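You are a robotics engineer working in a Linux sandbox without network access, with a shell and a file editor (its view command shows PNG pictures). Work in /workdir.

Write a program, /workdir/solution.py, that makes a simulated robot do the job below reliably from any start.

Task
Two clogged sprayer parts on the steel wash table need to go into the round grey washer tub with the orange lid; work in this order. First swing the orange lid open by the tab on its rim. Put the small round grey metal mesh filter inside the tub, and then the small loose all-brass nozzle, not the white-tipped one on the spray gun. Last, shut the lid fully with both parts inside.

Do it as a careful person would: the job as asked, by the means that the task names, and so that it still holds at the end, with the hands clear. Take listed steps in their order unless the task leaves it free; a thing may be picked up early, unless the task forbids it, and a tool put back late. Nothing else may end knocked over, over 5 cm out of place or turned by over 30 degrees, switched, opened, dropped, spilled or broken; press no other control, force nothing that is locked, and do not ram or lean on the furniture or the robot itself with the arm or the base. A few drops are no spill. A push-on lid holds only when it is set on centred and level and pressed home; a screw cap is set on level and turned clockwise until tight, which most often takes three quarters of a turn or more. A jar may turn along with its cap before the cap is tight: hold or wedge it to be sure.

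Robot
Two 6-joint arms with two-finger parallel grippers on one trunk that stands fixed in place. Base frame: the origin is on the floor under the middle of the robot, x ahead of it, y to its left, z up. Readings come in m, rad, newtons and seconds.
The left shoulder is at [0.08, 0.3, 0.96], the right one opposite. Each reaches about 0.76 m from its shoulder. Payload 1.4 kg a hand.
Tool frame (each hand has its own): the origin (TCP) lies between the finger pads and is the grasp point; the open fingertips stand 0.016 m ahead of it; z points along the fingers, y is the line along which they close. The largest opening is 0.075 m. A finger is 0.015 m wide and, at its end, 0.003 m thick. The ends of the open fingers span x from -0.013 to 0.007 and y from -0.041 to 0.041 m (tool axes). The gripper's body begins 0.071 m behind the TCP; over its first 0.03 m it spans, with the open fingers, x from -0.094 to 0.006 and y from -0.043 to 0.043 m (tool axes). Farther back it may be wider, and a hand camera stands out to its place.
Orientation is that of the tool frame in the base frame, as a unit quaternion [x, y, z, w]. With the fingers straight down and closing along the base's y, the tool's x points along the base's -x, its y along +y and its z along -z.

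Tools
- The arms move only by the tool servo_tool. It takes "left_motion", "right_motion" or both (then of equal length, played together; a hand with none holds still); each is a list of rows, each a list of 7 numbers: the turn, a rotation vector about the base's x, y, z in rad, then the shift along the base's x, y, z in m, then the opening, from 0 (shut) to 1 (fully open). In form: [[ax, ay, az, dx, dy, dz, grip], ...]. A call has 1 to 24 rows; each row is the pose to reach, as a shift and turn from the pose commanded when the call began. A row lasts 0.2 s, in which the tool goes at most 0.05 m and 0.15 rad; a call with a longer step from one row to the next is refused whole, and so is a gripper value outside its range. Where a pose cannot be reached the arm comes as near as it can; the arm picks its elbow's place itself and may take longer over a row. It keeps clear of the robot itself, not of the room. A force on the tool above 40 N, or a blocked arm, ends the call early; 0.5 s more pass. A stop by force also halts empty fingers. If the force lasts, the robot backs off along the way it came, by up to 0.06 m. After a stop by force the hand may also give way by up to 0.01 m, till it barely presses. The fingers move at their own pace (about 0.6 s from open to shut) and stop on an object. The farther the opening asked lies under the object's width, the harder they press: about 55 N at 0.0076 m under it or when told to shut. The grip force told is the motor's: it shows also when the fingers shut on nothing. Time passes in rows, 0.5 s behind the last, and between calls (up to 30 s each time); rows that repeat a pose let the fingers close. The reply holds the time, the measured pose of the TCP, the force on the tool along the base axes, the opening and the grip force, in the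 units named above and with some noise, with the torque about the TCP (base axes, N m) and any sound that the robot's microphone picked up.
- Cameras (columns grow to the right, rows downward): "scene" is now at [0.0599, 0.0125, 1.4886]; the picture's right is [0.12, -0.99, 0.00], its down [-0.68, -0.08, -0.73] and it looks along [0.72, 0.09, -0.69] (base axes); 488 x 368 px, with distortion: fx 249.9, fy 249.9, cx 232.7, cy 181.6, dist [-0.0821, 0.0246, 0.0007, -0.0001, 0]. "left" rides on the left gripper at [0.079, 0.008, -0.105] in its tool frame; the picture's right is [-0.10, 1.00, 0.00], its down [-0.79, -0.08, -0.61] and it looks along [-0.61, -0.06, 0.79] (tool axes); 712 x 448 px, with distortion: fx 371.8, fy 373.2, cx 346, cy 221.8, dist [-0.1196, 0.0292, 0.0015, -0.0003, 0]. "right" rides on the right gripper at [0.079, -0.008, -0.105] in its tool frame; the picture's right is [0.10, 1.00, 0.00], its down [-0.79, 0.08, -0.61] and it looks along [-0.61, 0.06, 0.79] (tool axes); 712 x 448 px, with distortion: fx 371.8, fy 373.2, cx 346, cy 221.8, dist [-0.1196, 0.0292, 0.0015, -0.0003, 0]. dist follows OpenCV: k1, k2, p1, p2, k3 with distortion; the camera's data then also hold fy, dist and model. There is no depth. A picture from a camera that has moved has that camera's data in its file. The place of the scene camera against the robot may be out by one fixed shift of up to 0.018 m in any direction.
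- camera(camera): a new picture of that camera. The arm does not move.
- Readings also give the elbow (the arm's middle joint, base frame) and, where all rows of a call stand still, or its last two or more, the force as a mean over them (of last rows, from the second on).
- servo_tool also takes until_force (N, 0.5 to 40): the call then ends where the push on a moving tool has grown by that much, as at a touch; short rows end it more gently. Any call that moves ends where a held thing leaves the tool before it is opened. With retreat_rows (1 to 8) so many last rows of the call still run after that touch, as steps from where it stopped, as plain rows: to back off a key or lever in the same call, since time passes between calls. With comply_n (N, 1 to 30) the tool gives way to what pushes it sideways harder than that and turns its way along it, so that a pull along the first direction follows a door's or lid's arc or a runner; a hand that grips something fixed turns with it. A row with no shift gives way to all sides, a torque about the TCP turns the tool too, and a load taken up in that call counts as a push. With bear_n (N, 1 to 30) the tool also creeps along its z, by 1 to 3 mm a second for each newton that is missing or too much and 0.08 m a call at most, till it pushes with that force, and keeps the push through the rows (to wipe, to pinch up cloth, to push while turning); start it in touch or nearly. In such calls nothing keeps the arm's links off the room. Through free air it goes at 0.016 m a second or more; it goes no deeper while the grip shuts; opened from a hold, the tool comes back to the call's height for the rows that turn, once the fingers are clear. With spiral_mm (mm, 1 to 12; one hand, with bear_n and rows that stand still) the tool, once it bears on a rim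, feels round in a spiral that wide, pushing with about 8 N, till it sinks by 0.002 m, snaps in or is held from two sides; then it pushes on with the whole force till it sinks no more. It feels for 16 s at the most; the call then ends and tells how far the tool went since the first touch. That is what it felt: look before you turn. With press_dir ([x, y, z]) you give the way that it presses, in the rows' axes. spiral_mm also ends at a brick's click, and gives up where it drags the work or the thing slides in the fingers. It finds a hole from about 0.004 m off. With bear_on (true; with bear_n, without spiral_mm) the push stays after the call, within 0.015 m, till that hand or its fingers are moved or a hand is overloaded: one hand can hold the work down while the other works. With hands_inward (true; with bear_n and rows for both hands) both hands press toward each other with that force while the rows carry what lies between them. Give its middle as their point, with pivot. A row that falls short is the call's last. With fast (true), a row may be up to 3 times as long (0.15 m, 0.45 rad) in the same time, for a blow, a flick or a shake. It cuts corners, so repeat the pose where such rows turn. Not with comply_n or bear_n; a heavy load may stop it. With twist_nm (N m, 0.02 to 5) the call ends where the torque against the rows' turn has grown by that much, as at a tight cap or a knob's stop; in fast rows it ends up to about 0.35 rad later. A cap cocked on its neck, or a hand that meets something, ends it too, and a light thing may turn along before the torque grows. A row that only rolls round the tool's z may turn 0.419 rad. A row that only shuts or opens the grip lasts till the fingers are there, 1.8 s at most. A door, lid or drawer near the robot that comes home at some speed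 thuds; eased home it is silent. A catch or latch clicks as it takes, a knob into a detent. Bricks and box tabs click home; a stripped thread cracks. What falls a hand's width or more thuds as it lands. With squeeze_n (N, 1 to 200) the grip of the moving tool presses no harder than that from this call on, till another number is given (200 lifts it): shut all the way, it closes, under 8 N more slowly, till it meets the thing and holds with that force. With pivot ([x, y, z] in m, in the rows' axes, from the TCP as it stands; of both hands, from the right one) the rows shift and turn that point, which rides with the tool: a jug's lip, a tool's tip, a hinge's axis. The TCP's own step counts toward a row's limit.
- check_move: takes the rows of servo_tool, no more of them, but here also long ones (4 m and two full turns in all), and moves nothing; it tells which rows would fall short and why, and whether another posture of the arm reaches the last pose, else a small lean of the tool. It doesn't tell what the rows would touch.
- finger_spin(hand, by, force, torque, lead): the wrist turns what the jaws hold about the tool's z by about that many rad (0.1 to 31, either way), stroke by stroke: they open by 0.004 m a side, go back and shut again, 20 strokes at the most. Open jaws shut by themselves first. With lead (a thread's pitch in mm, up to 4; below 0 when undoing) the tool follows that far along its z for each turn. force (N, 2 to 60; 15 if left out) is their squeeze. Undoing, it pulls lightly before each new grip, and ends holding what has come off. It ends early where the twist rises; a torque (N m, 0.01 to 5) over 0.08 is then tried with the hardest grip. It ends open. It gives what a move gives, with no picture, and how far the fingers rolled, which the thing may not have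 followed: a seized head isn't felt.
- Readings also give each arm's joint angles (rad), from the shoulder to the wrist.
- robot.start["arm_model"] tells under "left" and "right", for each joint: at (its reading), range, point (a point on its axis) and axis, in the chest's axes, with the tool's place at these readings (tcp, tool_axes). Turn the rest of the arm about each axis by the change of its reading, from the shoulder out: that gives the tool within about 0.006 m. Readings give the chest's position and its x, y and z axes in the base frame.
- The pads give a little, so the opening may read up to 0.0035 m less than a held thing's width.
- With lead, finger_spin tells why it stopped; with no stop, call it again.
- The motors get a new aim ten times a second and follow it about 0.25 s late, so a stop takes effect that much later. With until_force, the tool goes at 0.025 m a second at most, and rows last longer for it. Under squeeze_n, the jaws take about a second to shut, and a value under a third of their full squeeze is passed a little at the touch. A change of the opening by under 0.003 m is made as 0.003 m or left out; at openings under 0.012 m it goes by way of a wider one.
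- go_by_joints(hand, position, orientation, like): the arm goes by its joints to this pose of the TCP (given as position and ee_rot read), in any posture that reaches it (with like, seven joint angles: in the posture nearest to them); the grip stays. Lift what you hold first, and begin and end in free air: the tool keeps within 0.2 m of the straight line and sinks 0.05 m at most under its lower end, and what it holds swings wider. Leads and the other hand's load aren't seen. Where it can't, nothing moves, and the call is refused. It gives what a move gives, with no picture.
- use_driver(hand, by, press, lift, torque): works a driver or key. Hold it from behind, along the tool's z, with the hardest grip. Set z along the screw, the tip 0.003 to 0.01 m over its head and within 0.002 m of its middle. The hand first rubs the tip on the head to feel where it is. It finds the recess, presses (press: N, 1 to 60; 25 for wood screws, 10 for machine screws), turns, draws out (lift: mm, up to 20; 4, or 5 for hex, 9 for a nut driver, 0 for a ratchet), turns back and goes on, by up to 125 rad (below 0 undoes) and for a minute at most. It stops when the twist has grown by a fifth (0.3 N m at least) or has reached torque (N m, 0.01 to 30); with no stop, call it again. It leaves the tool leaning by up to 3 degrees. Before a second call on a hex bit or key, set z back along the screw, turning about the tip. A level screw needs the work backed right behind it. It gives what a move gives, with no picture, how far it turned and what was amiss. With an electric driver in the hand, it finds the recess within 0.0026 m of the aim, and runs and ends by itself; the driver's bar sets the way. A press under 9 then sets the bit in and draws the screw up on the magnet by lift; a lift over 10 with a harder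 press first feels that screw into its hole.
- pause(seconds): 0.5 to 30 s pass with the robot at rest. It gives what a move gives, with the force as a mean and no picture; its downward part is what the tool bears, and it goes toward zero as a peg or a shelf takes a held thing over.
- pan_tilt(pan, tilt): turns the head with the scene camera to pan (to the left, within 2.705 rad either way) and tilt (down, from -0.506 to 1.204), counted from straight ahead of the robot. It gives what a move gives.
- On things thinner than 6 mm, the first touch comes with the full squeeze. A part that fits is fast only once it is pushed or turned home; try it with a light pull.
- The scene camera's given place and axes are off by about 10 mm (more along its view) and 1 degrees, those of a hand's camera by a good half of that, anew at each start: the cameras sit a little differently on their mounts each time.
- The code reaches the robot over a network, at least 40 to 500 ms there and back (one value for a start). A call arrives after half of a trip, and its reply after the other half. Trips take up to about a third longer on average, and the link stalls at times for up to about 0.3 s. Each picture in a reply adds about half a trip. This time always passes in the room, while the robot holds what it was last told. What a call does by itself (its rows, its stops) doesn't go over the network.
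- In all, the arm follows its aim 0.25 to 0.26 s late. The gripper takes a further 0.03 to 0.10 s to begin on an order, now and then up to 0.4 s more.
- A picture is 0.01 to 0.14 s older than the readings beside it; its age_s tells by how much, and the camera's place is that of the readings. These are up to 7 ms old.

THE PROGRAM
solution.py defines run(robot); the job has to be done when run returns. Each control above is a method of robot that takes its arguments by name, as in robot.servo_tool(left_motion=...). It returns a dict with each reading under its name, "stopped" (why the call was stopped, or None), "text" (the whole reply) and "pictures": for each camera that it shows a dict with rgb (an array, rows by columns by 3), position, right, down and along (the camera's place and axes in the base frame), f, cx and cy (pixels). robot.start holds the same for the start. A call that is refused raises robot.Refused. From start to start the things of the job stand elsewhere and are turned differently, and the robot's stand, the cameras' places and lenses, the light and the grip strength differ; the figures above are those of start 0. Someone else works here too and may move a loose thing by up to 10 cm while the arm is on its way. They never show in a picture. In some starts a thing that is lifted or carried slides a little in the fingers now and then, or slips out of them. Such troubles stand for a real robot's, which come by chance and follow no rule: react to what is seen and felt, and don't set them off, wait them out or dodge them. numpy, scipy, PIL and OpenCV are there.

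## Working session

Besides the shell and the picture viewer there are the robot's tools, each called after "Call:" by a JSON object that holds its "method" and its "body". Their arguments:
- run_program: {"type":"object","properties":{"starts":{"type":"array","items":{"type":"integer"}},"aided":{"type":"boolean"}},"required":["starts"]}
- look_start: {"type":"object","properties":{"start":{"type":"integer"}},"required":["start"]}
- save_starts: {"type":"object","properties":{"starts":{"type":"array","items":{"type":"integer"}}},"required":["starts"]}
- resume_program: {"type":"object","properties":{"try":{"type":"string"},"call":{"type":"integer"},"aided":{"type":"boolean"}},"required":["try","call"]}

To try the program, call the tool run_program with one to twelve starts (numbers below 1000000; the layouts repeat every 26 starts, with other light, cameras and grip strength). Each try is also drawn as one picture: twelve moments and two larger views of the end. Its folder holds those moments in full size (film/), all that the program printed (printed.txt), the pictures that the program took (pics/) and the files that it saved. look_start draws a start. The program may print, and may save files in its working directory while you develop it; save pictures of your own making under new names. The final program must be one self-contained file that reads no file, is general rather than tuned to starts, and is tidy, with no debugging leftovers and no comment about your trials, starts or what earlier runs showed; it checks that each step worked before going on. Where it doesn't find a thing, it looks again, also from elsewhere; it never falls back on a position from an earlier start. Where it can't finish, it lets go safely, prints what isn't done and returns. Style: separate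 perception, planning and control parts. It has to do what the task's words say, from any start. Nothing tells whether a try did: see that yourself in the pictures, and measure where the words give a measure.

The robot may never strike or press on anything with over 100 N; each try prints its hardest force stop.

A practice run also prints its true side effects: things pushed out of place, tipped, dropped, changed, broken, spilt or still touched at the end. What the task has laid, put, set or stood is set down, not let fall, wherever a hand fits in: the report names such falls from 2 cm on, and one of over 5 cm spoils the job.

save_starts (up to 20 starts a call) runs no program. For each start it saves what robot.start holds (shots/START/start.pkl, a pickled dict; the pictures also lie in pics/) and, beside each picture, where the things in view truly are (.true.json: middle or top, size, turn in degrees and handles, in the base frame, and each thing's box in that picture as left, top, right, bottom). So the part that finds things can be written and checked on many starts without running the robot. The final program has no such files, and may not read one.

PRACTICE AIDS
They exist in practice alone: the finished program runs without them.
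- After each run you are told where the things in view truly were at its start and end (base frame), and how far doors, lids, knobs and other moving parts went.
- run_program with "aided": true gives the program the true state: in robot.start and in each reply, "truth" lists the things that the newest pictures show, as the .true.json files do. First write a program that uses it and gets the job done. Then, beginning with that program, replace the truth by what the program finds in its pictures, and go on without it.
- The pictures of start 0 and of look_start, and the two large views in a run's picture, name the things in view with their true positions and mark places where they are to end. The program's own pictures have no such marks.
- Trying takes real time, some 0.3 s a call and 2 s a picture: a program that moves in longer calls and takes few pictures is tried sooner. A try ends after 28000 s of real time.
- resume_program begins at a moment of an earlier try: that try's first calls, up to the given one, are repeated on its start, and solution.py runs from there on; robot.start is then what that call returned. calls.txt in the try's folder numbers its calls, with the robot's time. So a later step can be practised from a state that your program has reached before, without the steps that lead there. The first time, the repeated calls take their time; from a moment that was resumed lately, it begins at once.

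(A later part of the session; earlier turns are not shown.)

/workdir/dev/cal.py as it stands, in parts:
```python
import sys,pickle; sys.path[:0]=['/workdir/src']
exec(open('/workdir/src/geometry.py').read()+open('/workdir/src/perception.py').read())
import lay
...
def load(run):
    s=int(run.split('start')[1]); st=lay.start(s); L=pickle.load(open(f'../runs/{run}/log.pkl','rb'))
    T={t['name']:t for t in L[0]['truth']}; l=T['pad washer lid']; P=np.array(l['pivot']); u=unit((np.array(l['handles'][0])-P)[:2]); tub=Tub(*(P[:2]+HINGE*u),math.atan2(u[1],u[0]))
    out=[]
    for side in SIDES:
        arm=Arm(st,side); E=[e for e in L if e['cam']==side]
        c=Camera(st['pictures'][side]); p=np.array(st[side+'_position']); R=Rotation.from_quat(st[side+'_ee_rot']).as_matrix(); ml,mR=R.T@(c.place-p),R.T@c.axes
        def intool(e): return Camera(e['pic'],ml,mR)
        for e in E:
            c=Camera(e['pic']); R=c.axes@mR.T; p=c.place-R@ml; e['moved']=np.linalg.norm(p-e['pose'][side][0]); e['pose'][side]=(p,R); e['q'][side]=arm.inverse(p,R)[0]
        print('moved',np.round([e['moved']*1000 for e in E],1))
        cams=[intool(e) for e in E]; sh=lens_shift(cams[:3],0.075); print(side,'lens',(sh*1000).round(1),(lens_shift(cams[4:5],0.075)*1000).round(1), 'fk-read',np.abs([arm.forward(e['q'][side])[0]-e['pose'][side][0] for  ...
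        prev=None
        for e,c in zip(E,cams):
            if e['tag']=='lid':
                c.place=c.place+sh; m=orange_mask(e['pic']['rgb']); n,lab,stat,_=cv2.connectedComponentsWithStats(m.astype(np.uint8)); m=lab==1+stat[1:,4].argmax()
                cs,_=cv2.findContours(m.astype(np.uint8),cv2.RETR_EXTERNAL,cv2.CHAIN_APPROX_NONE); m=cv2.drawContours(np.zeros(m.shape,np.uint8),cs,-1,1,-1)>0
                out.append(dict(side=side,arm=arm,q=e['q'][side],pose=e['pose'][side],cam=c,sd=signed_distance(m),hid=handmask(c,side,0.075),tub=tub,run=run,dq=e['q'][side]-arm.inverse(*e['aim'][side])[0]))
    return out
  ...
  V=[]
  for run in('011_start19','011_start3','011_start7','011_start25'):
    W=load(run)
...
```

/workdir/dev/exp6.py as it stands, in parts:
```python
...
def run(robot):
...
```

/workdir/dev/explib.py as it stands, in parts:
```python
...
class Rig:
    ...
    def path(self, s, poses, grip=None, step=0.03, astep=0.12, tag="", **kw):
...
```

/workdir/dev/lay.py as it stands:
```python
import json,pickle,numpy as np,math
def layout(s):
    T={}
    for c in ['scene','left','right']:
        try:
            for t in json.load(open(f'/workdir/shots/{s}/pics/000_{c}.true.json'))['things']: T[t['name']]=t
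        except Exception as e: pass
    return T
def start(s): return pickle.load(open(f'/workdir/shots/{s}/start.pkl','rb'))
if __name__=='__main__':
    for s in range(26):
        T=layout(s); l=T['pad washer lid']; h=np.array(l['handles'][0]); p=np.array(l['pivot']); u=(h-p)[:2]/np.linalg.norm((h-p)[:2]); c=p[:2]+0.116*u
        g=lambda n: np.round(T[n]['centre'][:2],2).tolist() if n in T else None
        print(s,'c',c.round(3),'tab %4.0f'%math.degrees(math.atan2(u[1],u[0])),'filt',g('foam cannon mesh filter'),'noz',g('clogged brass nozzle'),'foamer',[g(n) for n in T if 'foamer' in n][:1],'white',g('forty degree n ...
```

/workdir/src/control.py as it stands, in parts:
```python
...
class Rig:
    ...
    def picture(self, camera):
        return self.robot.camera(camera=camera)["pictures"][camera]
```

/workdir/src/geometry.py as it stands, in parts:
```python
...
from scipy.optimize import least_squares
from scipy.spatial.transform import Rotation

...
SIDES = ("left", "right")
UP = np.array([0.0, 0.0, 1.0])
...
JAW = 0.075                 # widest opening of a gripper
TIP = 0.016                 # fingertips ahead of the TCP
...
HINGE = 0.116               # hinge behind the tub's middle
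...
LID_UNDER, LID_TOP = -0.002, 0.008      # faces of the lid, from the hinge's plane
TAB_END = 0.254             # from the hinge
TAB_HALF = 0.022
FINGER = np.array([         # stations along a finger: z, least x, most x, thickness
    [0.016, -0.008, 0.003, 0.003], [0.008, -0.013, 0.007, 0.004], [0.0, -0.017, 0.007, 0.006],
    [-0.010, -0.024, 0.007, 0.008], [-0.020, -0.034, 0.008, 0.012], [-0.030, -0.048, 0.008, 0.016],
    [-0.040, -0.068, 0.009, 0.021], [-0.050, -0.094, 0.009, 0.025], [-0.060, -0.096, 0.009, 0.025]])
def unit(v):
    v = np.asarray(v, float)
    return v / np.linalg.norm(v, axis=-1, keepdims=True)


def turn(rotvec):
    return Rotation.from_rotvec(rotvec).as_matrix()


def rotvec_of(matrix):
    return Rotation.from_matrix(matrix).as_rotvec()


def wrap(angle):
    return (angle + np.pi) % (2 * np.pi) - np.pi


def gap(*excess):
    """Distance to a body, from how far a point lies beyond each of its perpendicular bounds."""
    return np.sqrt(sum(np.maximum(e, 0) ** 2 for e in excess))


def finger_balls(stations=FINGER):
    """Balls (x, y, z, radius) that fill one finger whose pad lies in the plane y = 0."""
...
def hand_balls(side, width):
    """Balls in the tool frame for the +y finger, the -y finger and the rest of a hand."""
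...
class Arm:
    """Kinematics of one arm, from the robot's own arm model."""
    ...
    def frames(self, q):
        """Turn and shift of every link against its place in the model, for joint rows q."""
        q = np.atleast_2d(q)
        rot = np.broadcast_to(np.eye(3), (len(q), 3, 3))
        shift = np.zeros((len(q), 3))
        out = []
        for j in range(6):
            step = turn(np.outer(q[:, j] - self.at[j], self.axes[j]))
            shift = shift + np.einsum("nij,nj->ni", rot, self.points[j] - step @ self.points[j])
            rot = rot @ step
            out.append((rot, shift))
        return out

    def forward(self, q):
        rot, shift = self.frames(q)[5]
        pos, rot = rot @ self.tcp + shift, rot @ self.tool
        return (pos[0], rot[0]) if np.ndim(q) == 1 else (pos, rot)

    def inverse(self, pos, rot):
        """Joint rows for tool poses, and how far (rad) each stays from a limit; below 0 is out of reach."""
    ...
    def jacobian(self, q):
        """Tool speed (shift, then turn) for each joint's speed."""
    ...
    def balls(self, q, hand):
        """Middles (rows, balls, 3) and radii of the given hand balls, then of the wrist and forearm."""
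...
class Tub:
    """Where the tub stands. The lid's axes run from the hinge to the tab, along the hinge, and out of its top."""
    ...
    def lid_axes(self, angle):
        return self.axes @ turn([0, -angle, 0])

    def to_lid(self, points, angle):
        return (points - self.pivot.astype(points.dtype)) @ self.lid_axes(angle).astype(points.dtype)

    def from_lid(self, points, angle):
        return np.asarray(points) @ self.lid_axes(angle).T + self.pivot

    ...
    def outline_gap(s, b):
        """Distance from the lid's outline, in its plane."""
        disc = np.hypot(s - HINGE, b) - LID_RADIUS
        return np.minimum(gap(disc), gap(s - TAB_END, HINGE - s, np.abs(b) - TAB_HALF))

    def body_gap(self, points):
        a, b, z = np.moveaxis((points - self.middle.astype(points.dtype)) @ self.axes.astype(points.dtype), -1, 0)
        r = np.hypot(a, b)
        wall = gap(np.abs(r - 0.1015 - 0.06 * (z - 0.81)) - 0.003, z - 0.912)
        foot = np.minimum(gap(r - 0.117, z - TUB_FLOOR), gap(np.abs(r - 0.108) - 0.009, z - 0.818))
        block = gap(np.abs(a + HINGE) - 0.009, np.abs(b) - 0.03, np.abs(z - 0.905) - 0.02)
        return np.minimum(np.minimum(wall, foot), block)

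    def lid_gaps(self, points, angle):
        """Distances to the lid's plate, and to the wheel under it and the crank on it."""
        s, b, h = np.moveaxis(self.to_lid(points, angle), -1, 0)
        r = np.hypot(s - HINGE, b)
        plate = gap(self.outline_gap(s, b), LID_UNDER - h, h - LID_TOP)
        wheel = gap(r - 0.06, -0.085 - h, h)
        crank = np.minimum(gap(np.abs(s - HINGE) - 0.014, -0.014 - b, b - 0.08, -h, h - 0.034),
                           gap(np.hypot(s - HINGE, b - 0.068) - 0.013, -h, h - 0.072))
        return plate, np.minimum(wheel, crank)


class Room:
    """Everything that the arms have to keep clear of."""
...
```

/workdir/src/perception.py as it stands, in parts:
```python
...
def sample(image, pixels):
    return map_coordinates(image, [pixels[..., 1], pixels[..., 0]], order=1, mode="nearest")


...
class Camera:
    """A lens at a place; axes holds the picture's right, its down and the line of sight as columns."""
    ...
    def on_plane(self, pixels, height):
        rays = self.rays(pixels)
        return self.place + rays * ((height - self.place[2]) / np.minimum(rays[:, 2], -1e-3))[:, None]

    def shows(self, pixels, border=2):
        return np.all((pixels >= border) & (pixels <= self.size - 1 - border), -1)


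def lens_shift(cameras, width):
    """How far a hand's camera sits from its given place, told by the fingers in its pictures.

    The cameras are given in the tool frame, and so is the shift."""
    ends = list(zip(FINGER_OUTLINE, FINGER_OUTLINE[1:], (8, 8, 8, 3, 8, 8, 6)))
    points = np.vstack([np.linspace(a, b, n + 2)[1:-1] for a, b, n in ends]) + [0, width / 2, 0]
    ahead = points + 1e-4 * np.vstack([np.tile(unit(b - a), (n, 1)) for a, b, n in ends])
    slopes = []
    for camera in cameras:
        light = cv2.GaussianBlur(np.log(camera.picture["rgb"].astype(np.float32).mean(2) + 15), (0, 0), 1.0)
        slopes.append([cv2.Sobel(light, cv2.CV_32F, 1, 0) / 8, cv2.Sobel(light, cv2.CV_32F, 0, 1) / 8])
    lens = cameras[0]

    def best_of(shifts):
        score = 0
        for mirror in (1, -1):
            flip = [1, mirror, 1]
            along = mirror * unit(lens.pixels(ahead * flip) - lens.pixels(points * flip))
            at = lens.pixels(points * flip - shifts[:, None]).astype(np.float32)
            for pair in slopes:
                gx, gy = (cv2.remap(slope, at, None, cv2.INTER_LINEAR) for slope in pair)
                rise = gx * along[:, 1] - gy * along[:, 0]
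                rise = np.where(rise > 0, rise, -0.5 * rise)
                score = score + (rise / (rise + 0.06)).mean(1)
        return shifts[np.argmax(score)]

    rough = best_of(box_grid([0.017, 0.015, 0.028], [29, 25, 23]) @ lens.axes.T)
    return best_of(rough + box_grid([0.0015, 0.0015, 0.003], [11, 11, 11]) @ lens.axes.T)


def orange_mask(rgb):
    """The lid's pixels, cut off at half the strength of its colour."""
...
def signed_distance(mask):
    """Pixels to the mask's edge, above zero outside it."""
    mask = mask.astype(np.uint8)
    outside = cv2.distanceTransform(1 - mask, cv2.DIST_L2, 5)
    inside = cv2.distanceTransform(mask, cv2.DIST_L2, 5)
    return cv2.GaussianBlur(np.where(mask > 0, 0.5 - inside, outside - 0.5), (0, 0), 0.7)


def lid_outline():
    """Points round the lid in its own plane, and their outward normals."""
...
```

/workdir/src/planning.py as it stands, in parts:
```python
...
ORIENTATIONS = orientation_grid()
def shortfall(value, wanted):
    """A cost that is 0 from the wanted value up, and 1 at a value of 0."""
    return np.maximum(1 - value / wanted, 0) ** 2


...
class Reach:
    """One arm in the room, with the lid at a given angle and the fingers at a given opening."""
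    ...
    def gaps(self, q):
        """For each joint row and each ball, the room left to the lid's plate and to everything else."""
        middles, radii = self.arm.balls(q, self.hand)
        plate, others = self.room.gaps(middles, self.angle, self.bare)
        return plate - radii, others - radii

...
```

View /workdir/pics/m.png

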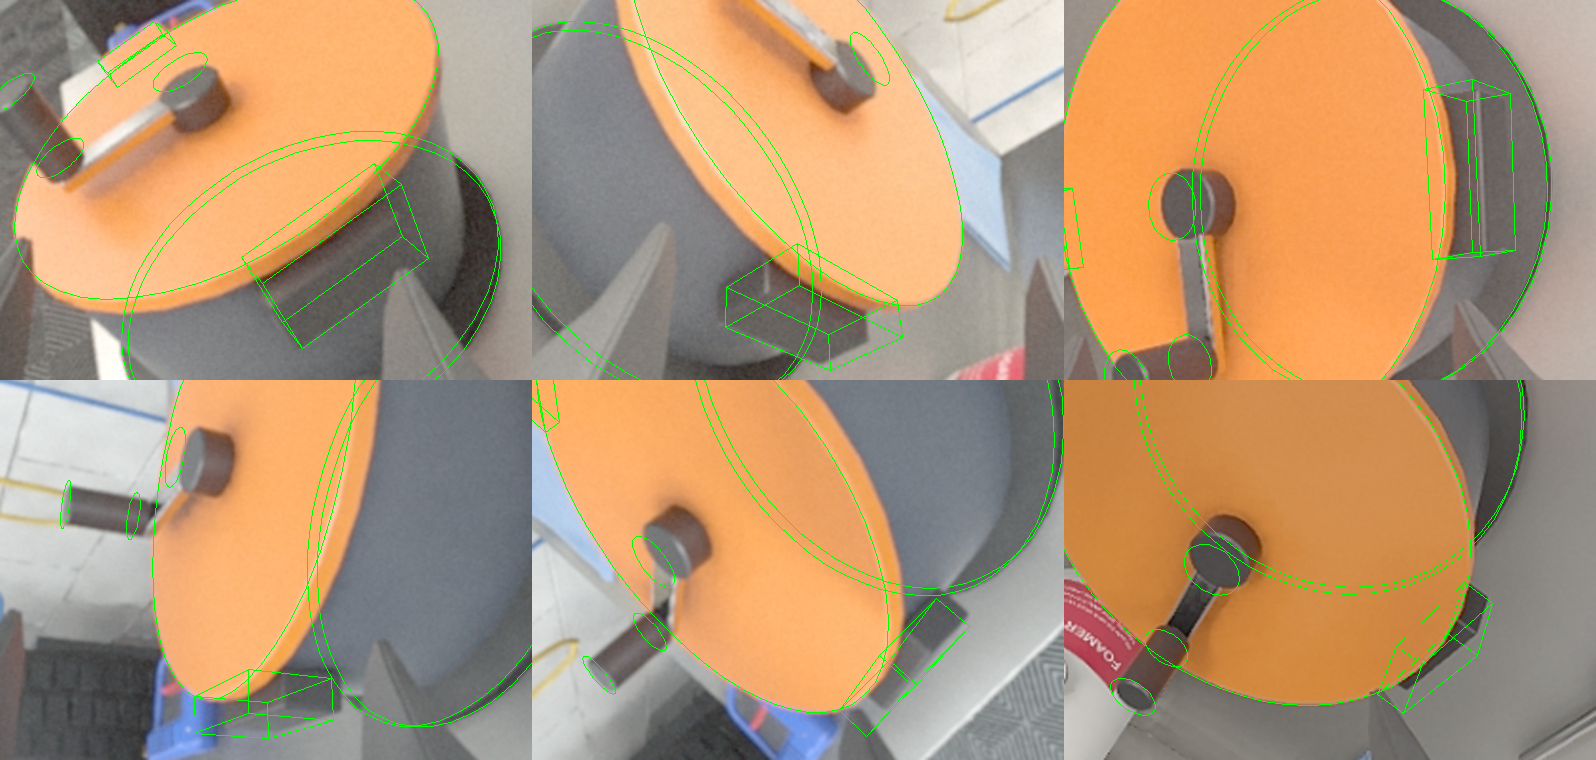

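```bash
cd /workdir/src; python3 - <<'E'
s=open('geometry.py').read()
s=s.replace("""        block = gap(np.abs(a + HINGE) - 0.009, np.abs(b) - 0.03, np.abs(z - 0.905) - 0.02)""","""        block = gap(np.abs(a + 0.114) - 0.009, np.abs(b) - 0.03, np.abs(z - 0.897) - 0.016)""")
s=s.replace("""-h, h - 0.034),
                           gap(np.hypot(s - HINGE, b - 0.068) - 0.013, -h, h - 0.072))""","""-h, h - 0.026),
                           gap(np.hypot(s - HINGE, b - 0.068) - 0.010, -h, h - 0.072))""")
open('geometry.py','w').write(s)
E
cat >> perception.py <<'E'


OUTLINE, OUTLINE_NORMALS = lid_outline()


def lid_silhouette(tub, angle, eye):
    """The points of the lid's rim that bound it as seen from eye."""
    local = tub.to_lid(eye, angle)
    facing = np.einsum("ij,ij->i", local[:2] - OUTLINE, OUTLINE_NORMALS) > 0
    above = local[2] > (LID_UNDER + LID_TOP) / 2
    return tub.from_lid(np.c_[OUTLINE, np.where(facing == above, LID_UNDER, LID_TOP)], angle)


def hidden(points, eye, balls):
    """Which points lie behind one of the balls (x, y, z, radius)."""
    far = np.linalg.norm(points - eye, axis=1)
    rel = balls[:, :3] - eye
    along = ((points - eye) / far[:, None]) @ rel.T
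    beside = (rel ** 2).sum(1) - along ** 2
    return np.any((beside < balls[:, 3] ** 2) & (along > 0) & (along < far[:, None]), 1)


class LidFit:
    """Lays the lid's outline on its edge in one picture.

    The unknowns are the tub's x, y and heading, the lid's angle, the camera's shift and turn,
    and by how many pixels the mask is too wide."""

    def __init__(self, camera, blockers):
        self.camera, self.blockers = camera, blockers
        self.mask = orange_mask(camera.picture["rgb"])
        self.field = None

    def moved(self, guess):
        return Camera(self.camera.picture, self.camera.place + guess[4:7], turn(guess[7:10]) @ self.camera.axes)

    def focus(self, guess, margin):
        """Keeps the orange patches that lie near the expected lid; tells whether there are any."""
        pixels = self.moved(guess).pixels(lid_silhouette(Tub(*guess[:3]), guess[3], self.camera.place))
        region = cv2.fillConvexPoly(np.zeros(self.mask.shape, np.uint8), cv2.convexHull(pixels.astype(np.int32)), 1)
        region = cv2.distanceTransform(1 - region, cv2.DIST_L2, 3) <= margin
        count, labels, stats, _ = cv2.connectedComponentsWithStats(self.mask.astype(np.uint8))
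        inside = np.bincount(labels[region], minlength=count) * (np.arange(count) > 0)
        if inside.max() < 40:
            return False
        kept = np.isin(labels, np.nonzero(inside >= max(10, 0.03 * inside.max()))[0]).astype(np.uint8)
        rims = cv2.findContours(kept, cv2.RETR_EXTERNAL, cv2.CHAIN_APPROX_NONE)[0]
        self.field = signed_distance(cv2.drawContours(kept, rims, -1, 1, -1))
        return True

    def visible(self, guess):
        tub, camera = Tub(*guess[:3]), self.moved(guess)
        points = lid_silhouette(tub, guess[3], camera.place)
        sight = points[:, None] + unit(camera.place - points)[:, None] * np.arange(0.012, 0.2, 0.005)[:, None]
        covered = np.minimum(tub.lid_gaps(sight, guess[3])[1], tub.body_gap(sight)).min(1) < 0.001
        return camera.shows(camera.pixels(points), 4) & ~covered & ~hidden(points, self.camera.place, self.blockers)

    def misses(self, guess, seen):
        points = lid_silhouette(Tub(*guess[:3]), guess[3], self.camera.place)[seen]
        return sample(self.field, self.moved(guess).pixels(points)) + guess[10]

    def badness(self, guess, tolerance):
        """The mean of a bounded miss over the outline; what can't be seen counts as half wrong."""
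        seen = self.visible(guess)
        miss = (self.misses(guess, seen) / tolerance) ** 2
        return (np.sum(miss / (1 + miss)) + 0.5 * np.sum(~seen)) / len(seen)

    def solve(self, guess, mean, spread, tolerances):
        """The likeliest unknowns, their covariance, and the misses of the outline's visible points."""
        root = np.linalg.cholesky(spread)
        white = np.linalg.solve(root, guess - mean)
        for tolerance in tolerances:
            seen = self.visible(mean + root @ white)

            def errors(w):
                miss = self.misses(mean + root @ w, seen) / tolerance
                return np.r_[0.7 * np.sign(miss) * np.sqrt(np.log1p(miss ** 2)), w]
            result = least_squares(errors, white, max_nfev=12, ftol=1e-3)
            white = result.x
        guess = mean + root @ white
        return guess, root @ np.linalg.inv(result.jac.T @ result.jac) @ root.T, self.misses(guess, seen)


class Belief:
    """A Gaussian estimate of the tub, the lid's angle, the scene camera's error and the arms' errors.

    An arm's error is an offset and a slope for each joint, and a small turn of its camera."""

    SCENE = slice(4, 10)
    HANDS = {"left": slice(10, 25), "right": slice(25, 40)}

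    def __init__(self, arms):
        self.arms = arms
        hand = np.r_[0.012, 0.03, 0.03, 0.03, 0.03, 0.045, np.full(6, 0.013), np.full(3, 0.01)]
        self.mean = np.zeros(40)
        self.spread = np.diag(np.r_[0.1, 0.1, 1.0, 0.002, np.full(3, 0.015), np.full(3, 0.018), hand, hand] ** 2)
        self.mounts = {}

    @property
    def tub(self):
        return Tub(*self.mean[:3])

    @property
    def angle(self):
        return float(self.mean[3])

    def doubt(self, place=0.0, heading=0.0, angle=0.0):
        """Allows for the tub or its lid having moved by about so much."""
        self.spread[:4, :4] += np.diag(np.square([place, place, heading, angle]))

    def expect_angle(self, angle, doubt):
        self.spread[3, :] = self.spread[:, 3] = 0
        self.mean[3], self.spread[3, 3] = angle, doubt ** 2

    def joint_error(self, side, q):
        error = self.mean[self.HANDS[side]]
        return error[:6] + error[6:12] * (q - self.arms[side].at)

    def true_joints(self, side, read):
        return read + self.joint_error(side, read)

    def read_joints(self, side, true):
        return true - self.joint_error(side, true - self.joint_error(side, true))

    def camera(self, name, picture):
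        """The camera as it truly stood, how the state moves it (shift, turn), and the covariance of the rest."""
        given = Camera(picture)
        moves = np.zeros((6, len(self.mean)))
        if name == "scene":
            moves[:, self.SCENE] = np.eye(6)
            error = self.mean[self.SCENE]
            return Camera(picture, given.place + error[:3], turn(error[3:]) @ given.axes), moves, 1e-7 * np.eye(6)
        arm, (lens, axes, shift) = self.arms[name], self.mounts[name]
        rot = given.axes @ axes.T
        read = arm.inverse(given.place - rot @ lens, rot)[0]
        pos, rot = arm.forward(self.true_joints(name, read))
        tilt = turn(self.mean[self.HANDS[name]][12:])
        tips = np.array([0.0, 0.0, TIP])
        offset = rot @ (tips + tilt @ (lens + shift - tips))
        speed = arm.jacobian(read)
        speed[:3] += np.cross(speed[3:].T, offset).T
        about_tips = np.vstack([np.cross(rot.T, offset - rot @ tips).T, rot])
        moves[:, self.HANDS[name]] = np.hstack([speed, speed * (read - arm.at), about_tips])
        return Camera(picture, pos + offset, rot @ tilt @ axes), moves, 0.0025 ** 2 * speed @ speed.T + 1e-7 * np.eye(6)

    def observe_lid(self, name, picture, blockers):
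        """Takes in one picture of the lid; tells whether the lid was found in it."""
        camera, moves, noise = self.camera(name, picture)
        link = np.vstack([np.eye(4, len(self.mean)), moves, np.zeros(len(self.mean))])
        spread = link @ self.spread @ link.T
        spread[4:10, 4:10] += noise
        spread[10, 10] = 0.4 ** 2
        mean = np.r_[self.mean[:4], np.zeros(7)]
        fit = LidFit(camera, blockers)
        blur = self._pixel_doubt(fit, mean, spread)
        if not fit.focus(mean, 2 * blur):
            return False
        tolerances = [t for t in (30, 10, 4) if t < blur] + [2, 1]
        results = [fit.solve(guess, mean, spread, tolerances) for guess in self._guesses(fit, mean, spread, blur)]
        guess, narrowed, misses = max(results, key=lambda result: np.sum(np.abs(result[2]) < 1.5))
        surprise = (guess - mean) @ np.linalg.solve(spread, guess - mean)
        fitting = np.sum(np.abs(misses) < 1.5)
        self.quality = (fitting, len(misses), surprise, blur)
        if fitting < max(20, 0.6 * len(misses)) or surprise > 60:
            return False
        gain = self.spread @ link.T @ np.linalg.inv(spread)
        self.mean += gain @ (guess - mean)
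        self.spread -= gain @ (spread - narrowed) @ gain.T
        return True

    @staticmethod
    def _pixel_doubt(fit, mean, spread):
        """By how many pixels the lid's outline may lie off in the picture."""
        def drawn(guess):
            return fit.moved(guess).pixels(Tub(*guess[:3]).from_lid(np.c_[OUTLINE, 0 * OUTLINE[:, 0]][::9], guess[3]))
        shifts = [(drawn(mean + 0.01 * column) - drawn(mean)) * 100 for column in np.linalg.cholesky(spread).T]
        return 3 + float(np.median(np.sqrt(np.sum(np.square(shifts), (0, 2)))))

    @staticmethod
    def _guesses(fit, mean, spread, blur):
        """Where to begin the fit: as expected, and at the best lid angle and heading where these are unsure."""
        guesses = [mean]
        if spread[3, 3] > 0.1 ** 2:
            scan = [np.r_[mean[:3], angle, mean[4:]] for angle in np.arange(0, 1.67, 0.06)]
            guesses.append(min(scan, key=lambda guess: fit.badness(guess, 0.012 * fit.camera.focal[0])))
        if spread[2, 2] > 0.04 ** 2:
            placed = fit.solve(guesses[-1], mean, spread, [t for t in (30, 10) if t < blur] + [4, 2])[0]
            swing = min(3 * math.sqrt(spread[2, 2]), math.pi)
            scan = [placed + offset * np.eye(11)[2] for offset in np.arange(-swing, swing, 0.04)]
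            guesses.append(min(scan, key=lambda guess: fit.badness(guess, 1.5)))
        return guesses

    def find_tub(self, picture, blockers):
        """Looks for the lid anywhere on the table in a scene picture."""
        camera = self.camera("scene", picture)[0]
        count, labels, stats, middles = cv2.connectedComponentsWithStats(orange_mask(picture["rgb"]).astype(np.uint8))
        tub = self.tub
        offset = tub.from_lid([HINGE, 0, LID_TOP], self.angle) - tub.middle
        places = camera.on_plane(middles, offset[2]) - offset
        on_table = (places[:, 0] > 0.25) & (places[:, 0] < 0.9) & (np.abs(places[:, 1]) < 0.5)
        areas = stats[:, cv2.CC_STAT_AREA] * on_table * (np.arange(count) > 0)
        if areas.max() < 100:
            return False
        self.mean[:2] = places[np.argmax(areas), :2]
        self.doubt(place=0.05, heading=0.3)
        return self.observe_lid("scene", picture, blockers)
E
cat > ../dev/t_bel.py <<'E'
import sys,pickle,time; sys.path[:0]=['/workdir/src']
exec(open('/workdir/src/geometry.py').read()+open('/workdir/src/perception.py').read())
import lay
np.set_printoptions(suppress=True,linewidth=200)
for run in('011_start19','011_start3','011_start7','011_start25'):
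    s=int(run.split('start')[1]); st=lay.start(s); L=pickle.load(open(f'../runs/{run}/log.pkl','rb'))
    T={t['name']:t for t in L[0]['truth']}; l=T['pad washer lid']; P=np.array(l['pivot']); u=unit((np.array(l['handles'][0])-P)[:2]); tr=np.r_[P[:2]+HINGE*u,math.atan2(u[1],u[0])]
    arms={k:Arm(st,k) for k in SIDES}; B=Belief(arms)
    def rep(tag,ok,t0):
        d=B.mean[:3]-tr; print(tag,ok,np.round(B.quality,1),'err',(d[:2]*1000).round(1),np.degrees(wrap(d[2])).round(1),'sd',(np.sqrt(np.diag(B.spread)[:3])*[1000,1000,57]).round(1),'%.2fs'%(time.time()-t0))
    t0=time.time(); rep(run,B.find_tub(L[0]['pic'],np.zeros((1,4))),t0)
    for side in SIDES:
        c=Camera(st['pictures'][side]); p=np.array(st[side+'_position']); R=Rotation.from_quat(st[side+'_ee_rot']).as_matrix(); ml,mR=R.T@(c.place-p),R.T@c.axes
        B.mounts[side]=(ml,mR,lens_shift([Camera(st['pictures'][side],ml,mR)],0.075))
    for k in range(4):
        for side in SIDES:
            e=[e for e in L if e['cam']==side and e['tag']=='lid'][k*3]; t0=time.time()
            m,r=arms[side].balls(B.true_joints(side,e['q'][side]),np.vstack(hand_balls(side,0.075))); bl=np.c_[m[0],r+0.003][:86]
            rep('   '+side,B.observe_lid(side,e['pic'],bl),t0)
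E
cd ../dev; python3 t_bel.py
```

```text
011_start19 True [115.  115.    0.1  59. ] err [  2. -14.] 0.0 sd [8.  5.1 0.9] 0.40s
   left True [ 98.  101.    5.1  37.6] err [ -1.8 -10.3] 0.5 sd [1.2 0.8 0.3] 0.13s
   right True [60.  96.   4.1 38.3] err [ -1.6 -10.1] 0.5 sd [0.2 0.2 0.1] 0.10s
   left True [87.  93.   9.9 12.1] err [ -1.6 -10.1] 0.5 sd [0.2 0.1 0.1] 0.10s
   right False [47.  91.   4.5 13.6] err [ -1.6 -10.1] 0.5 sd [0.2 0.1 0.1] 0.08s
   left True [66.  77.   2.4 12.6] err [ -1.6 -10.1] 0.5 sd [0.1 0.1 0. ] 0.10s
   right True [54.  73.   4.5  9.9] err [ -1.6 -10.1] 0.5 sd [0.1 0.1 0. ] 0.07s
   left True [66.  66.   6.  11.1] err [ -1.6 -10.1] 0.5 sd [0.1 0.1 0. ] 0.09s
   right True [73.  95.  10.6  7.3] err [ -1.6 -10.1] 0.5 sd [0.  0.1 0. ] 0.09s
011_start3 True [ 94.  118.    0.4  53.1] err [-1.  10.1] -91.3 sd [5.6 3.9 2.5] 0.41s
   left False [52.  99.   5.7 36.9] err [-1.  10.1] -91.3 sd [5.6 3.9 2.5] 0.25s
   right True [ 73.  112.    1.5  35.2] err [-2.6  9.5] -92.2 sd [0.8 0.9 0.5] 0.27s
   left False [ 35.  111.    1.6  28.2] err [-2.6  9.5] -92.2 sd [0.8 0.9 0.5] 0.08s
   right True [63.  95.   1.8 11.1] err [-2.5  9.5] -92.2 sd [0.4 0.4 0.2] 0.07s
   left False [35.  85.   4.6 37.7] err [-2.5  9.5] -92.2 sd [0.4 0.4 0.2] 0.11s
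   right True [54.  85.   1.1 13.2] err [-2.5  9.4] -92.1 sd [0.2 0.2 0.1] 0.07s
   left False [34.  64.   7.2 47.3] err [-2.5  9.4] -92.1 sd [0.2 0.2 0.1] 0.12s
   right True [52.  71.   9.3 10. ] err [-2.5  9.5] -92.2 sd [0.1 0.2 0.1] 0.07s
011_start7 True [ 91.  115.    0.2  59.6] err [15.9 -8.9] 90.8 sd [4.9 3.8 2.1] 0.38s
   left True [ 77.  101.    3.   35.9] err [14.3 -8.3] 91.1 sd [1.  0.7 0.5] 0.11s
   right True [ 68.  112.    4.1  37.4] err [14.1 -8.4] 90.9 sd [0.2 0.2 0.2] 0.11s
   left True [58.  85.   2.9 10.1] err [14.1 -8.4] 90.9 sd [0.2 0.1 0.1] 0.08s
   right True [54.  87.   6.4 10.8] err [14.2 -8.4] 90.9 sd [0.2 0.1 0.1] 0.08s
   left True [45.  74.   0.9 14.3] err [14.2 -8.4] 90.9 sd [0.1 0.1 0.1] 0.06s
   right False [26.  79.   6.1 13.5] err [14.2 -8.4] 90.9 sd [0.1 0.1 0.1] 0.07s
   left True [ 71.  102.    2.6   8.9] err [14.2 -8.4] 90.9 sd [0.1 0.  0.1] 0.08s
   right False [12.  65.   2.7 12.4] err [14.2 -8.4] 90.9 sd [0.1 0.  0.1] 0.06s
011_start25 True [ 91.  118.    0.6  64.2] err [  1.7 -11.2] -177.1 sd [5.4 6.7 1.4] 0.41s
   left True [ 80.  107.    0.6  35.8] err [ 2.6 -9. ] -177.2 sd [1.  1.3 0.3] 0.09s
   right True [ 80.  112.    3.3  35. ] err [ 3.  -8.9] -177.1 sd [0.4 0.5 0.2] 0.12s
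   left True [53.  83.   0.9 16.5] err [ 3.  -9.1] -177.1 sd [0.3 0.2 0.1] 0.07s
   right True [ 71.  112.    4.8  13.4] err [ 3.1 -9.2] -177.1 sd [0.1 0.2 0.1] 0.10s
   left False [45. 91.  5. 10.] err [ 3.1 -9.2] -177.1 sd [0.1 0.2 0.1] 0.06s
   right False [ 9.  83.   0.1  9.1] err [ 3.1 -9.2] -177.1 sd [0.1 0.2 0.1] 0.04s
   left True [58.  76.   6.6  9.3] err [ 3.1 -9.2] -177.1 sd [0.1 0.1 0.1] 0.11s
   right False [11.  68.   0.  12.2] err [ 3.1 -9.2] -177.1 sd [0.1 0.1 0.1] 0.06s
```

```bash
cd /workdir/src; sed -i 's/np.where(mask > 0, 0.5 - inside, outside - 0.5), (0, 0), 0.7)/np.where(mask > 0, 0.5 - inside, outside - 0.5).astype(float), (0, 0), 0.7)/; s/np.r_\[0.1, 0.1, 1.0, 0.002/np.r_[0.1, 0.1, 2.0, 0.002/' perception.py; cd ../dev; python3 t_bel.py
```

```text
011_start19 True [114.  114.    0.1  82.5] err [  3.3 -15.2] 0.1 sd [17.2 19.   1.3] 0.44s
   left True [ 98.  101.    4.2  42.1] err [-5.5 -5.9] 1.4 sd [6.6 6.8 1.1] 0.11s
   right True [90.  98.  10.1 39.1] err [-1.7  4.2] 1.9 sd [4.5 5.1 0.8] 0.06s
   left True [85.  92.   4.7 13.1] err [-2.9  1.8] 1.4 sd [3.5 4.2 0.6] 0.06s
   right True [80.  94.   8.4 14.5] err [0.7 4.5] 1.4 sd [2.3 3.2 0.4] 0.06s
   left True [69.  77.   2.4 14. ] err [-0.8  6. ] 1.5 sd [1.8 2.9 0.3] 0.06s
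   right True [73.  77.   3.2  9.6] err [-0.9  6.7] 1.4 sd [1.8 2.8 0.3] 0.05s
   left True [65.  66.   1.4 12.8] err [-1.1  6.6] 1.5 sd [1.8 2.7 0.3] 0.05s
   right True [94.  97.   3.6  8.1] err [-0.2  7.6] 1.6 sd [1.7 2.7 0.3] 0.05s
011_start3 True [118.  118.    1.2  73.6] err [-1.9  4.5] 0.1 sd [17.3 18.8  1.5] 0.31s
   left True [ 99.  113.    5.4  49. ] err [14.   0.7] -0.1 sd [7.3 6.2 1.2] 0.07s
   right True [ 99.  112.    1.8  35.2] err [ 8.8 -0. ] -0.7 sd [4.3 4.5 0.8] 0.07s
   left True [ 90.  108.    2.6  11.5] err [ 8.3 -1.6] -0.7 sd [3.5 4.  0.5] 0.05s
   right True [80.  84.   7.3 11.9] err [ 9.4 -1.4] -0.4 sd [2.8 3.3 0.4] 0.05s
   left True [102.  103.    3.2  13.8] err [ 9. -1.] -0.4 sd [2.5 3.1 0.4] 0.05s
   right True [62.  66.   1.7 15.7] err [ 7.4 -2.5] -0.6 sd [2.2 2.9 0.4] 0.06s
   left True [73.  84.   3.7  9. ] err [ 7.4 -2.7] -0.6 sd [2.1 2.8 0.3] 0.06s
   right True [67.  81.   9.7 10.6] err [ 7.  -2.9] -0.6 sd [2.  2.8 0.3] 0.07s
011_start7 True [115.  115.    1.   82.9] err [18.   1.4] 1.0 sd [16.9 18.6  1.4] 0.34s
   left True [107.  112.    3.2  40.4] err [14.5  0. ] 0.5 sd [6.7 7.  1.2] 0.07s
   right True [ 99.  112.    4.5  43.2] err [ 6.3 -2.9] -0.4 sd [4.4 5.1 0.8] 0.07s
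   left True [66.  66.   1.5 11.3] err [ 7.2 -2.9] -0.4 sd [4.  4.8 0.8] 0.05s
   right True [69.  88.   2.  10.4] err [ 6.8 -4. ] -0.4 sd [3.8 4.7 0.8] 0.06s
   left True [73.  88.   4.2 12.4] err [ 6.8 -6. ] -0.6 sd [3.2 4.  0.6] 0.05s
   right True [65.  71.   2.8 16.1] err [ 4.4 -8.4] -0.7 sd [2.2 3.2 0.4] 0.05s
   left True [88.  93.   5.3 10. ] err [ 4.9 -7.8] -0.9 sd [2.  2.9 0.3] 0.06s
   right True [69.  72.   4.9 11. ] err [ 4.3 -8.8] -0.8 sd [1.9 2.7 0.3] 0.06s
011_start25 True [116.  117.    2.6  89.7] err [ 14.  -11.3] -1.0 sd [16.4 18.6  1.2] 0.39s
   left True [86.  93.   1.3 46.3] err [ 7.7 -3. ] -1.3 sd [7.1 6.  1. ] 0.07s
   right True [89.  98.   2.1 41.1] err [ 6.1 -3.1] -1.1 sd [4.6 4.3 0.7] 0.06s
   left True [79.  91.   1.8 17.9] err [ 5.6 -3.9] -0.9 sd [4.3 4.2 0.7] 0.06s
   right True [ 93.  116.    5.1  13. ] err [ 1.3 -5.3] -1.2 sd [3.  3.6 0.5] 0.06s
   left True [70.  70.   0.5 11.7] err [ 1.8 -5.8] -1.1 sd [2.2 2.9 0.4] 0.05s
   right True [74.  78.   2.4 11.2] err [ 1.9 -6.1] -1.1 sd [1.8 2.8 0.3] 0.05s
   left True [83.  94.   2.4  8.2] err [ 1.7 -5.8] -1.0 sd [1.7 2.7 0.3] 0.05s
   right False [47.  79.   1.5  8.7] err [ 1.7 -5.8] -1.0 sd [1.7 2.7 0.3] 0.05s
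```

```bash
cd /workdir/src; cat >> planning.py <<'E'


UNDER, TOP = -1, 1
NIB = np.array([-0.002, 0.0, TIP])      # the middle of a finger's end, on its pad
STATIONS = np.linspace(TIP, -0.03, 14)
FINGER_END = finger_balls(np.c_[STATIONS, np.array([np.interp(-STATIONS, -FINGER[:, 0], c) for c in FINGER.T[1:]]).T])


class Touch:
    """One way of touching the lid: with the +y or -y finger of an open hand (1, -1), or with a shut hand (0)."""

    def __init__(self, arm, finger, face):
        self.arm, self.finger, self.face = arm, finger, face
        self.width = JAW if finger else 0.0
        self.nib = NIB + [0, finger * JAW / 2, 0]
        self.mirrors = [finger] if finger else [1, -1]

    def positions(self, tub, angle, rots, spots):
        """Where the TCP is when the finger just touches, with its end over these spots of the lid's plane."""
        balls = np.vstack([FINGER_END * [1, m, 1, 1] for m in self.mirrors])
        rel = (balls[:, :3] - NIB) @ (tub.lid_axes(angle).T @ rots).transpose(0, 2, 1)
        beside = tub.outline_gap(rel[..., 0] + spots[:, :1], rel[..., 1] + spots[:, 1:])
        bulge = np.sqrt(np.maximum(balls[:, 3] ** 2 - beside ** 2, 0)) - self.face * rel[..., 2]
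        height = np.where(beside < balls[:, 3], bulge, 0).max(1) * self.face + (LID_TOP if self.face == TOP else LID_UNDER)
        return tub.from_lid(np.c_[spots, height], angle) - rots @ self.nib

    def ramp(self, tub, angle, rots):
        """The sine of the slope at which the finger meets the lid's edge; from 0 down its end meets the face."""
        edges = unit([(x, m * y, -1) for m in self.mirrors for x in (0, -0.5) for y in (0, 0.2)])
        return ((-self.face * tub.lid_axes(angle)[:, 2] @ rots) @ edges.T).max(1)

    def clearance(self, reach, q):
        """The room left round the arm, but for the touch itself."""
        plate, others = reach.gaps(q)
        plate[:, reach.ends[self.finger]] = 1
        return np.minimum(plate, others).min(1)


def touches(arms, face):
    return [Touch(arm, finger, face) for arm in arms.values() for finger in (1, -1, 0)]


def search(cost_of, rots, extras, scatter):
    """The cheapest pair of orientation and further numbers: from the given ones, then round the best of them."""
    rng = np.random.default_rng(0)
    costs = cost_of(rots, extras)
    for scale in (1.0, 0.5, 0.25):
        best = np.argsort(costs)[:15]
        best = np.repeat(best[np.isfinite(costs[best])], 25)
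        if not len(best):
            return np.inf, None, None
        noise = scale * (np.arange(len(best)) % 25 > 0)[:, None]
        rots = rots[best] @ turn(noise * rng.normal(0, 0.09, (len(best), 3)))
        extras = extras[best] + noise * rng.normal(0, scatter, extras[best].shape)
        costs = cost_of(rots, extras)
    best = np.argmin(costs)
    return costs[best], rots[best], extras[best]


def all_pairs(rots, extras):
    extras = np.array(extras, float)
    return np.repeat(rots, len(extras), 0), np.tile(extras, (len(rots), 1))


class LidPose:
    """A touch at one spot of the lid, kept in the tub's axes so that it follows a new estimate of the tub."""

    def __init__(self, touch, tub, angle, rot, spot, cost=0.0):
        self.touch, self.angle, self.spot, self.cost = touch, angle, np.array(spot), cost
        self.rot = tub.axes.T @ rot

    def pose(self, tub, off=0.0):
        rot = tub.axes @ self.rot
        pos = self.touch.positions(tub, self.angle, rot[None], self.spot[None])[0]
        return pos + off * self.touch.face * tub.lid_axes(self.angle)[:, 2], rot

    def joints(self, tub, off=0.0):
        return self.touch.arm.inverse(*self.pose(tub, off))[0]

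    def toward(self, other, share):
        rot = turn(share * rotvec_of(other.rot @ self.rot.T)) @ self.rot
        return LidPose(self.touch, Tub(0, 0, 0), self.angle + share * (other.angle - self.angle), rot,
                       self.spot + share * (other.spot - self.spot))


RUN_UP = 0.025


def plan_flick(arms, room):
    """The best pose from which a finger can strike up under the tab of the shut lid."""
    tub, best = room.tub, None
    for touch in touches(arms, UNDER):
        if not touch.finger:
            continue
        arm, reach = touch.arm, Reach(touch.arm, room, 0.0, touch.width)

        def cost_of(rots, spots):
            costs = np.full(len(rots), np.inf)
            pos = touch.positions(tub, 0.0, rots, spots)
            rows, slacks = zip(*(arm.inverse(pos + lift * UP, rots) for lift in (0, -RUN_UP, 0.06)))
            slack = np.min(slacks, 0)
            ok = slack > 0.03
            if ok.any():
                room_left = np.minimum(*(touch.clearance(reach, q[ok]) for q in rows[:2]))
                hold = np.minimum(TAB_END - spots[ok, 0], TAB_HALF - np.abs(spots[ok, 1]))
                costs[ok] = (4 * shortfall(room_left, 0.015) + 4 * shortfall(hold, 0.016) + shortfall(slack[ok], 0.3)
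                             + 2 * np.maximum(touch.ramp(tub, 0.0, rots[ok]) + 0.1, 0) ** 2
                             + 1 + touch.finger * rots[ok, 2, 1])
            return costs
        level = ORIENTATIONS[-touch.finger * ORIENTATIONS[:, 2, 1] > 0.6]
        cost, rot, spot = search(cost_of, *all_pairs(level, [(0.240, 0.0)]), 0.003)
        if np.isfinite(cost) and (best is None or cost < best.cost):
            best = LidPose(touch, tub, 0.0, rot, spot, cost)
    return best


def plan_stroke(arms, room, start, goal):
    """Lid poses that push the lid from one angle as far toward another as one touch does well."""
    face = UNDER if goal > start else TOP
    angles = np.linspace(start, goal, int(abs(goal - start) / 0.15) + 2)
    options = [_stroke_with(touch, room, angles) for touch in touches(arms, face)]
    return min(options, key=lambda option: option[0])[1]


def _stroke_with(touch, room, angles):
    tub, arm = room.tub, touch.arm
    holds = ([(0.235, 0.010, 0.0), (0.240, -0.002, 0.5)] if touch.face == UNDER
             else [(0.232, 0.014, 0.0), (0.240, 0.0, 0.5), (0.195, 0.0, 0.5)])
    layers, best = [], (np.inf, None, None)
    for k, angle in enumerate(angles):
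        rots = ORIENTATIONS[touch.ramp(tub, angle, ORIENTATIONS) < 0.55]
        rough, slack = arm.inverse(tub.from_lid([0.225, 0, 0], angle) - rots @ touch.nib, rots)
        keep = slack > -0.05
        if layers and keep.any():
            keep[keep] = cdist(rough[keep], layers[-1]["q"], "chebyshev").min(1) < 0.5
        if not keep.any():
            break
        rots, kinds = all_pairs(rots[keep], holds)
        spots = kinds[:, :1] * [1, 0] + kinds[:, 1:2] * (rots[:, :, 2] @ tub.lid_axes(angle))[:, :2]
        q, slack = arm.inverse(touch.positions(tub, angle, rots, spots), rots)
        room_left = np.where(slack > 0.05, 1.0, -1.0)
        room_left[slack > 0.05] = touch.clearance(Reach(arm, room, angle, touch.width), q[slack > 0.05])
        cost = (4 * shortfall(room_left, 0.025) + 2 * shortfall(slack, 0.3) + kinds[:, 2]
                + 4 * np.maximum(touch.ramp(tub, angle, rots), 0) ** 2)
        cost = np.where(room_left > 0.003, cost * (1 if layers else 2), np.inf)
        back = np.zeros(len(q), int)
        if layers:
            apart = cdist(q, layers[-1]["q"])
            ways = np.where(apart < 0.55, 5 * apart ** 2, np.inf) + layers[-1]["cost"] + 20 * cdist(spots, layers[-1]["spot"])
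            back = ways.argmin(1)
            cost += ways.min(1)
        live = np.argsort(cost)[:min(600, np.isfinite(cost).sum())]
        if not len(live):
            break
        layers.append({"q": q[live], "rot": rots[live], "spot": spots[live], "cost": cost[live], "back": back[live]})
        left = len(angles) - 1 - k
        total = layers[-1]["cost"][0] + 2.5 * left + 4 * (left > 0)
        if k >= min(2, len(angles) - 1) and total < best[0]:
            best = (total, k, 0)
    total, last, node = best
    poses = []
    for k in range(last, -1, -1) if last else ():
        layer = layers[k]
        poses.insert(0, LidPose(touch, tub, angles[k], layer["rot"][node], layer["spot"][node], layer["cost"][node]))
        node = layer["back"][node]
    return total, poses
E
sed -i 's/^from scipy.spatial.transform import Rotation/from scipy.spatial.distance import cdist\nfrom scipy.spatial.transform import Rotation/' geometry.py
python3 - <<'E'
s=open('geometry.py').read()
s=s.replace("""        q = np.atleast_2d(q)
        rot = np.broadcast_to(np.eye(3), (len(q), 3, 3))
        shift = np.zeros((len(q), 3))
        out = []
        for j in range(6):
            step = turn(np.outer(q[:, j] - self.at[j], self.axes[j]))
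""","""        q = np.atleast_2d(q)
        rot = np.broadcast_to(np.eye(3), (len(q), 3, 3))
        shift = np.zeros((len(q), 3))
        out = []
        for j in range(6):
            skew = np.cross(np.eye(3), self.axes[j])
            angle = (q[:, j] - self.at[j])[:, None, None]
            step = np.eye(3) + np.sin(angle) * skew + (1 - np.cos(angle)) * (skew @ skew)
""")
open('geometry.py','w').write(s)
E
cat > ../dev/base.py <<'E'
import sys,pickle,time,os
os.environ['OMP_NUM_THREADS']='1'; os.environ['OPENBLAS_NUM_THREADS']='1'
exec(''.join(open(f'/workdir/src/{n}.py').read() for n in('geometry','perception','planning')))
import lay
np.set_printoptions(suppress=True,linewidth=200)
def room_of(s):
    T=lay.layout(s); l=T['pad washer lid']; h=np.array(l['handles'][0]); p=np.array(l['pivot']); u=unit((h-p)[:2]); c=p[:2]+0.116*u
    return Room(Tub(*c,math.atan2(u[1],u[0])),np.array(T['forty degree nozzle']['centre'][:2])+[0.23,0.185])
def arms_of(s): st=lay.start(s); return {k:Arm(st,k) for k in SIDES}
def head(room): return round(math.degrees(math.atan2(room.tub.axes[1,0],room.tub.axes[0,0])))
E
cat > ../dev/t_stroke.py <<'E'
from base import *
a=arms_of(0)['left']; q=a.at+0.3; assert np.allclose(a.inverse(*a.forward(q))[0],q,atol=0.02),a.inverse(*a.forward(q))[0]-q
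for s in map(int,sys.argv[1:]):
    room=room_of(s); arms=arms_of(s); t0=time.time(); f=plan_flick(arms,room); R=Reach(f.touch.arm,room,0,JAW)
    out='%d %d flick %s%d c%.1f cl%.0f z%s'%(s,head(room),f.touch.arm.side[0],f.touch.finger,f.cost,1000*f.touch.clearance(R,np.array([f.joints(room.tub),f.joints(room.tub,RUN_UP)])).min(),f.pose(room.tub)[1][:,2].round(1))
    for a,b in((5,88),(88,2)):
        a,b=math.radians(a),math.radians(b)
        for _ in range(3):
            P=plan_stroke(arms,room,a,b)
            if not P: out+=' | NONE from %d'%math.degrees(a); break
            t=P[0].touch; cl=[t.clearance(Reach(t.arm,room,p.angle,t.width),p.joints(room.tub))[0] for p in P]
            out+=' | %s%d %.0f>%.0f c%.1f cl%.0f'%(t.arm.side[0],t.finger,math.degrees(a),math.degrees(P[-1].angle),P[-1].cost,min(cl)*1000); a=P[-1].angle
            if abs(a-b)<0.01: break
    print(out,'%.0fs'%(time.time()-t0),flush=True)
E
cd ../dev; (python3 t_stroke.py 0 1 2 3 4 5 6 7 8 9 > /tmp/a.txt &  python3 t_stroke.py 10 12 14 16 17 18 19 23 24 25 > /tmp/b.txt; wait); cat /tmp/a.txt /tmp/b.txt
```

```text
0 -178 flick r-1 c0.3 cl13 z[ 1.   0.3 -0.2] | r-1 5>88 c5.0 cl17 | r-1 88>2 c18.0 cl11 5s
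1 15 flick l1 c1.0 cl10 z[ 0.2 -1.   0.1] | l1 5>88 c15.5 cl12 | l-1 88>2 c1.5 cl18 10s
2 -3 flick r-1 c1.8 cl8 z[ 0.  1. -0.] | r-1 5>88 c20.4 cl7 | l-1 88>2 c1.5 cl20 8s
3 100 flick l1 c0.1 cl13 z[ 0.3 -0.9 -0. ] | l1 5>88 c4.1 cl19 | r-1 88>2 c2.3 cl20 6s
4 1 flick r-1 c7.1 cl-5 z[ 0.4  0.9 -0.2] | NONE from 5 | r0 88>2 c2.0 cl19 8s
5 93 flick l1 c0.2 cl13 z[ 0.4 -0.9 -0. ] | l1 5>88 c3.9 cl19 | r0 88>2 c2.1 cl19 6s
6 -151 flick r-1 c0.3 cl14 z[ 0.9  0.5 -0.2] | r-1 5>88 c4.8 cl18 | l1 88>2 c8.4 cl18 7s
7 -92 flick r1 c0.2 cl14 z[ 0.2  1.  -0. ] | r-1 5>88 c3.7 cl18 | l1 88>2 c2.1 cl20 8s
8 -1 flick l1 c3.3 cl3 z[ 0.2 -1.  -0.1] | NONE from 5 | l-1 88>2 c1.2 cl21 8s
9 -78 flick r-1 c0.2 cl13 z[0.3 0.9 0. ] | r-1 5>88 c3.7 cl20 | l0 88>2 c4.3 cl10 10s
10 80 flick l1 c0.3 cl13 z[ 0.4 -0.9  0.1] | l1 5>88 c3.8 cl16 | r0 88>2 c4.9 cl11 9s
12 0 flick r-1 c5.0 cl0 z[ 0.3  0.9 -0.1] | NONE from 5 | r1 88>2 c2.5 cl16 10s
14 94 flick l1 c0.2 cl13 z[ 0.4 -0.9  0. ] | l1 5>88 c3.8 cl18 | r-1 88>2 c2.8 cl15 11s
16 -106 flick r-1 c0.1 cl13 z[ 0.3  1.  -0. ] | r-1 5>88 c4.1 cl20 | l0 88>2 c2.9 cl19 5s
17 -168 flick r-1 c0.2 cl13 z[ 1.   0.  -0.2] | r-1 5>88 c4.6 cl20 | l1 88>2 c20.6 cl9 4s
18 180 flick r-1 c0.5 cl13 z[ 0.9  0.3 -0.2] | r-1 5>88 c5.7 cl17 | r-1 88>2 c14.3 cl13 6s
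19 -1 flick l1 c11.1 cl-9 z[ 0.4 -0.9 -0. ] | NONE from 5 | l0 88>2 c3.2 cl17 8s
23 -97 flick r-1 c0.2 cl13 z[ 0.4  0.9 -0. ] | r-1 5>88 c3.7 cl21 | l1 88>2 c3.3 cl16 9s
24 79 flick l1 c0.3 cl12 z[ 0.5 -0.9  0. ] | l1 5>88 c4.6 cl17 | r0 88>2 c6.6 cl8 11s
25 176 flick l1 c0.4 cl13 z[ 0.8 -0.5 -0.2] | r-1 5>88 c6.2 cl16 | r-1 88>2 c13.5 cl14 6s
```

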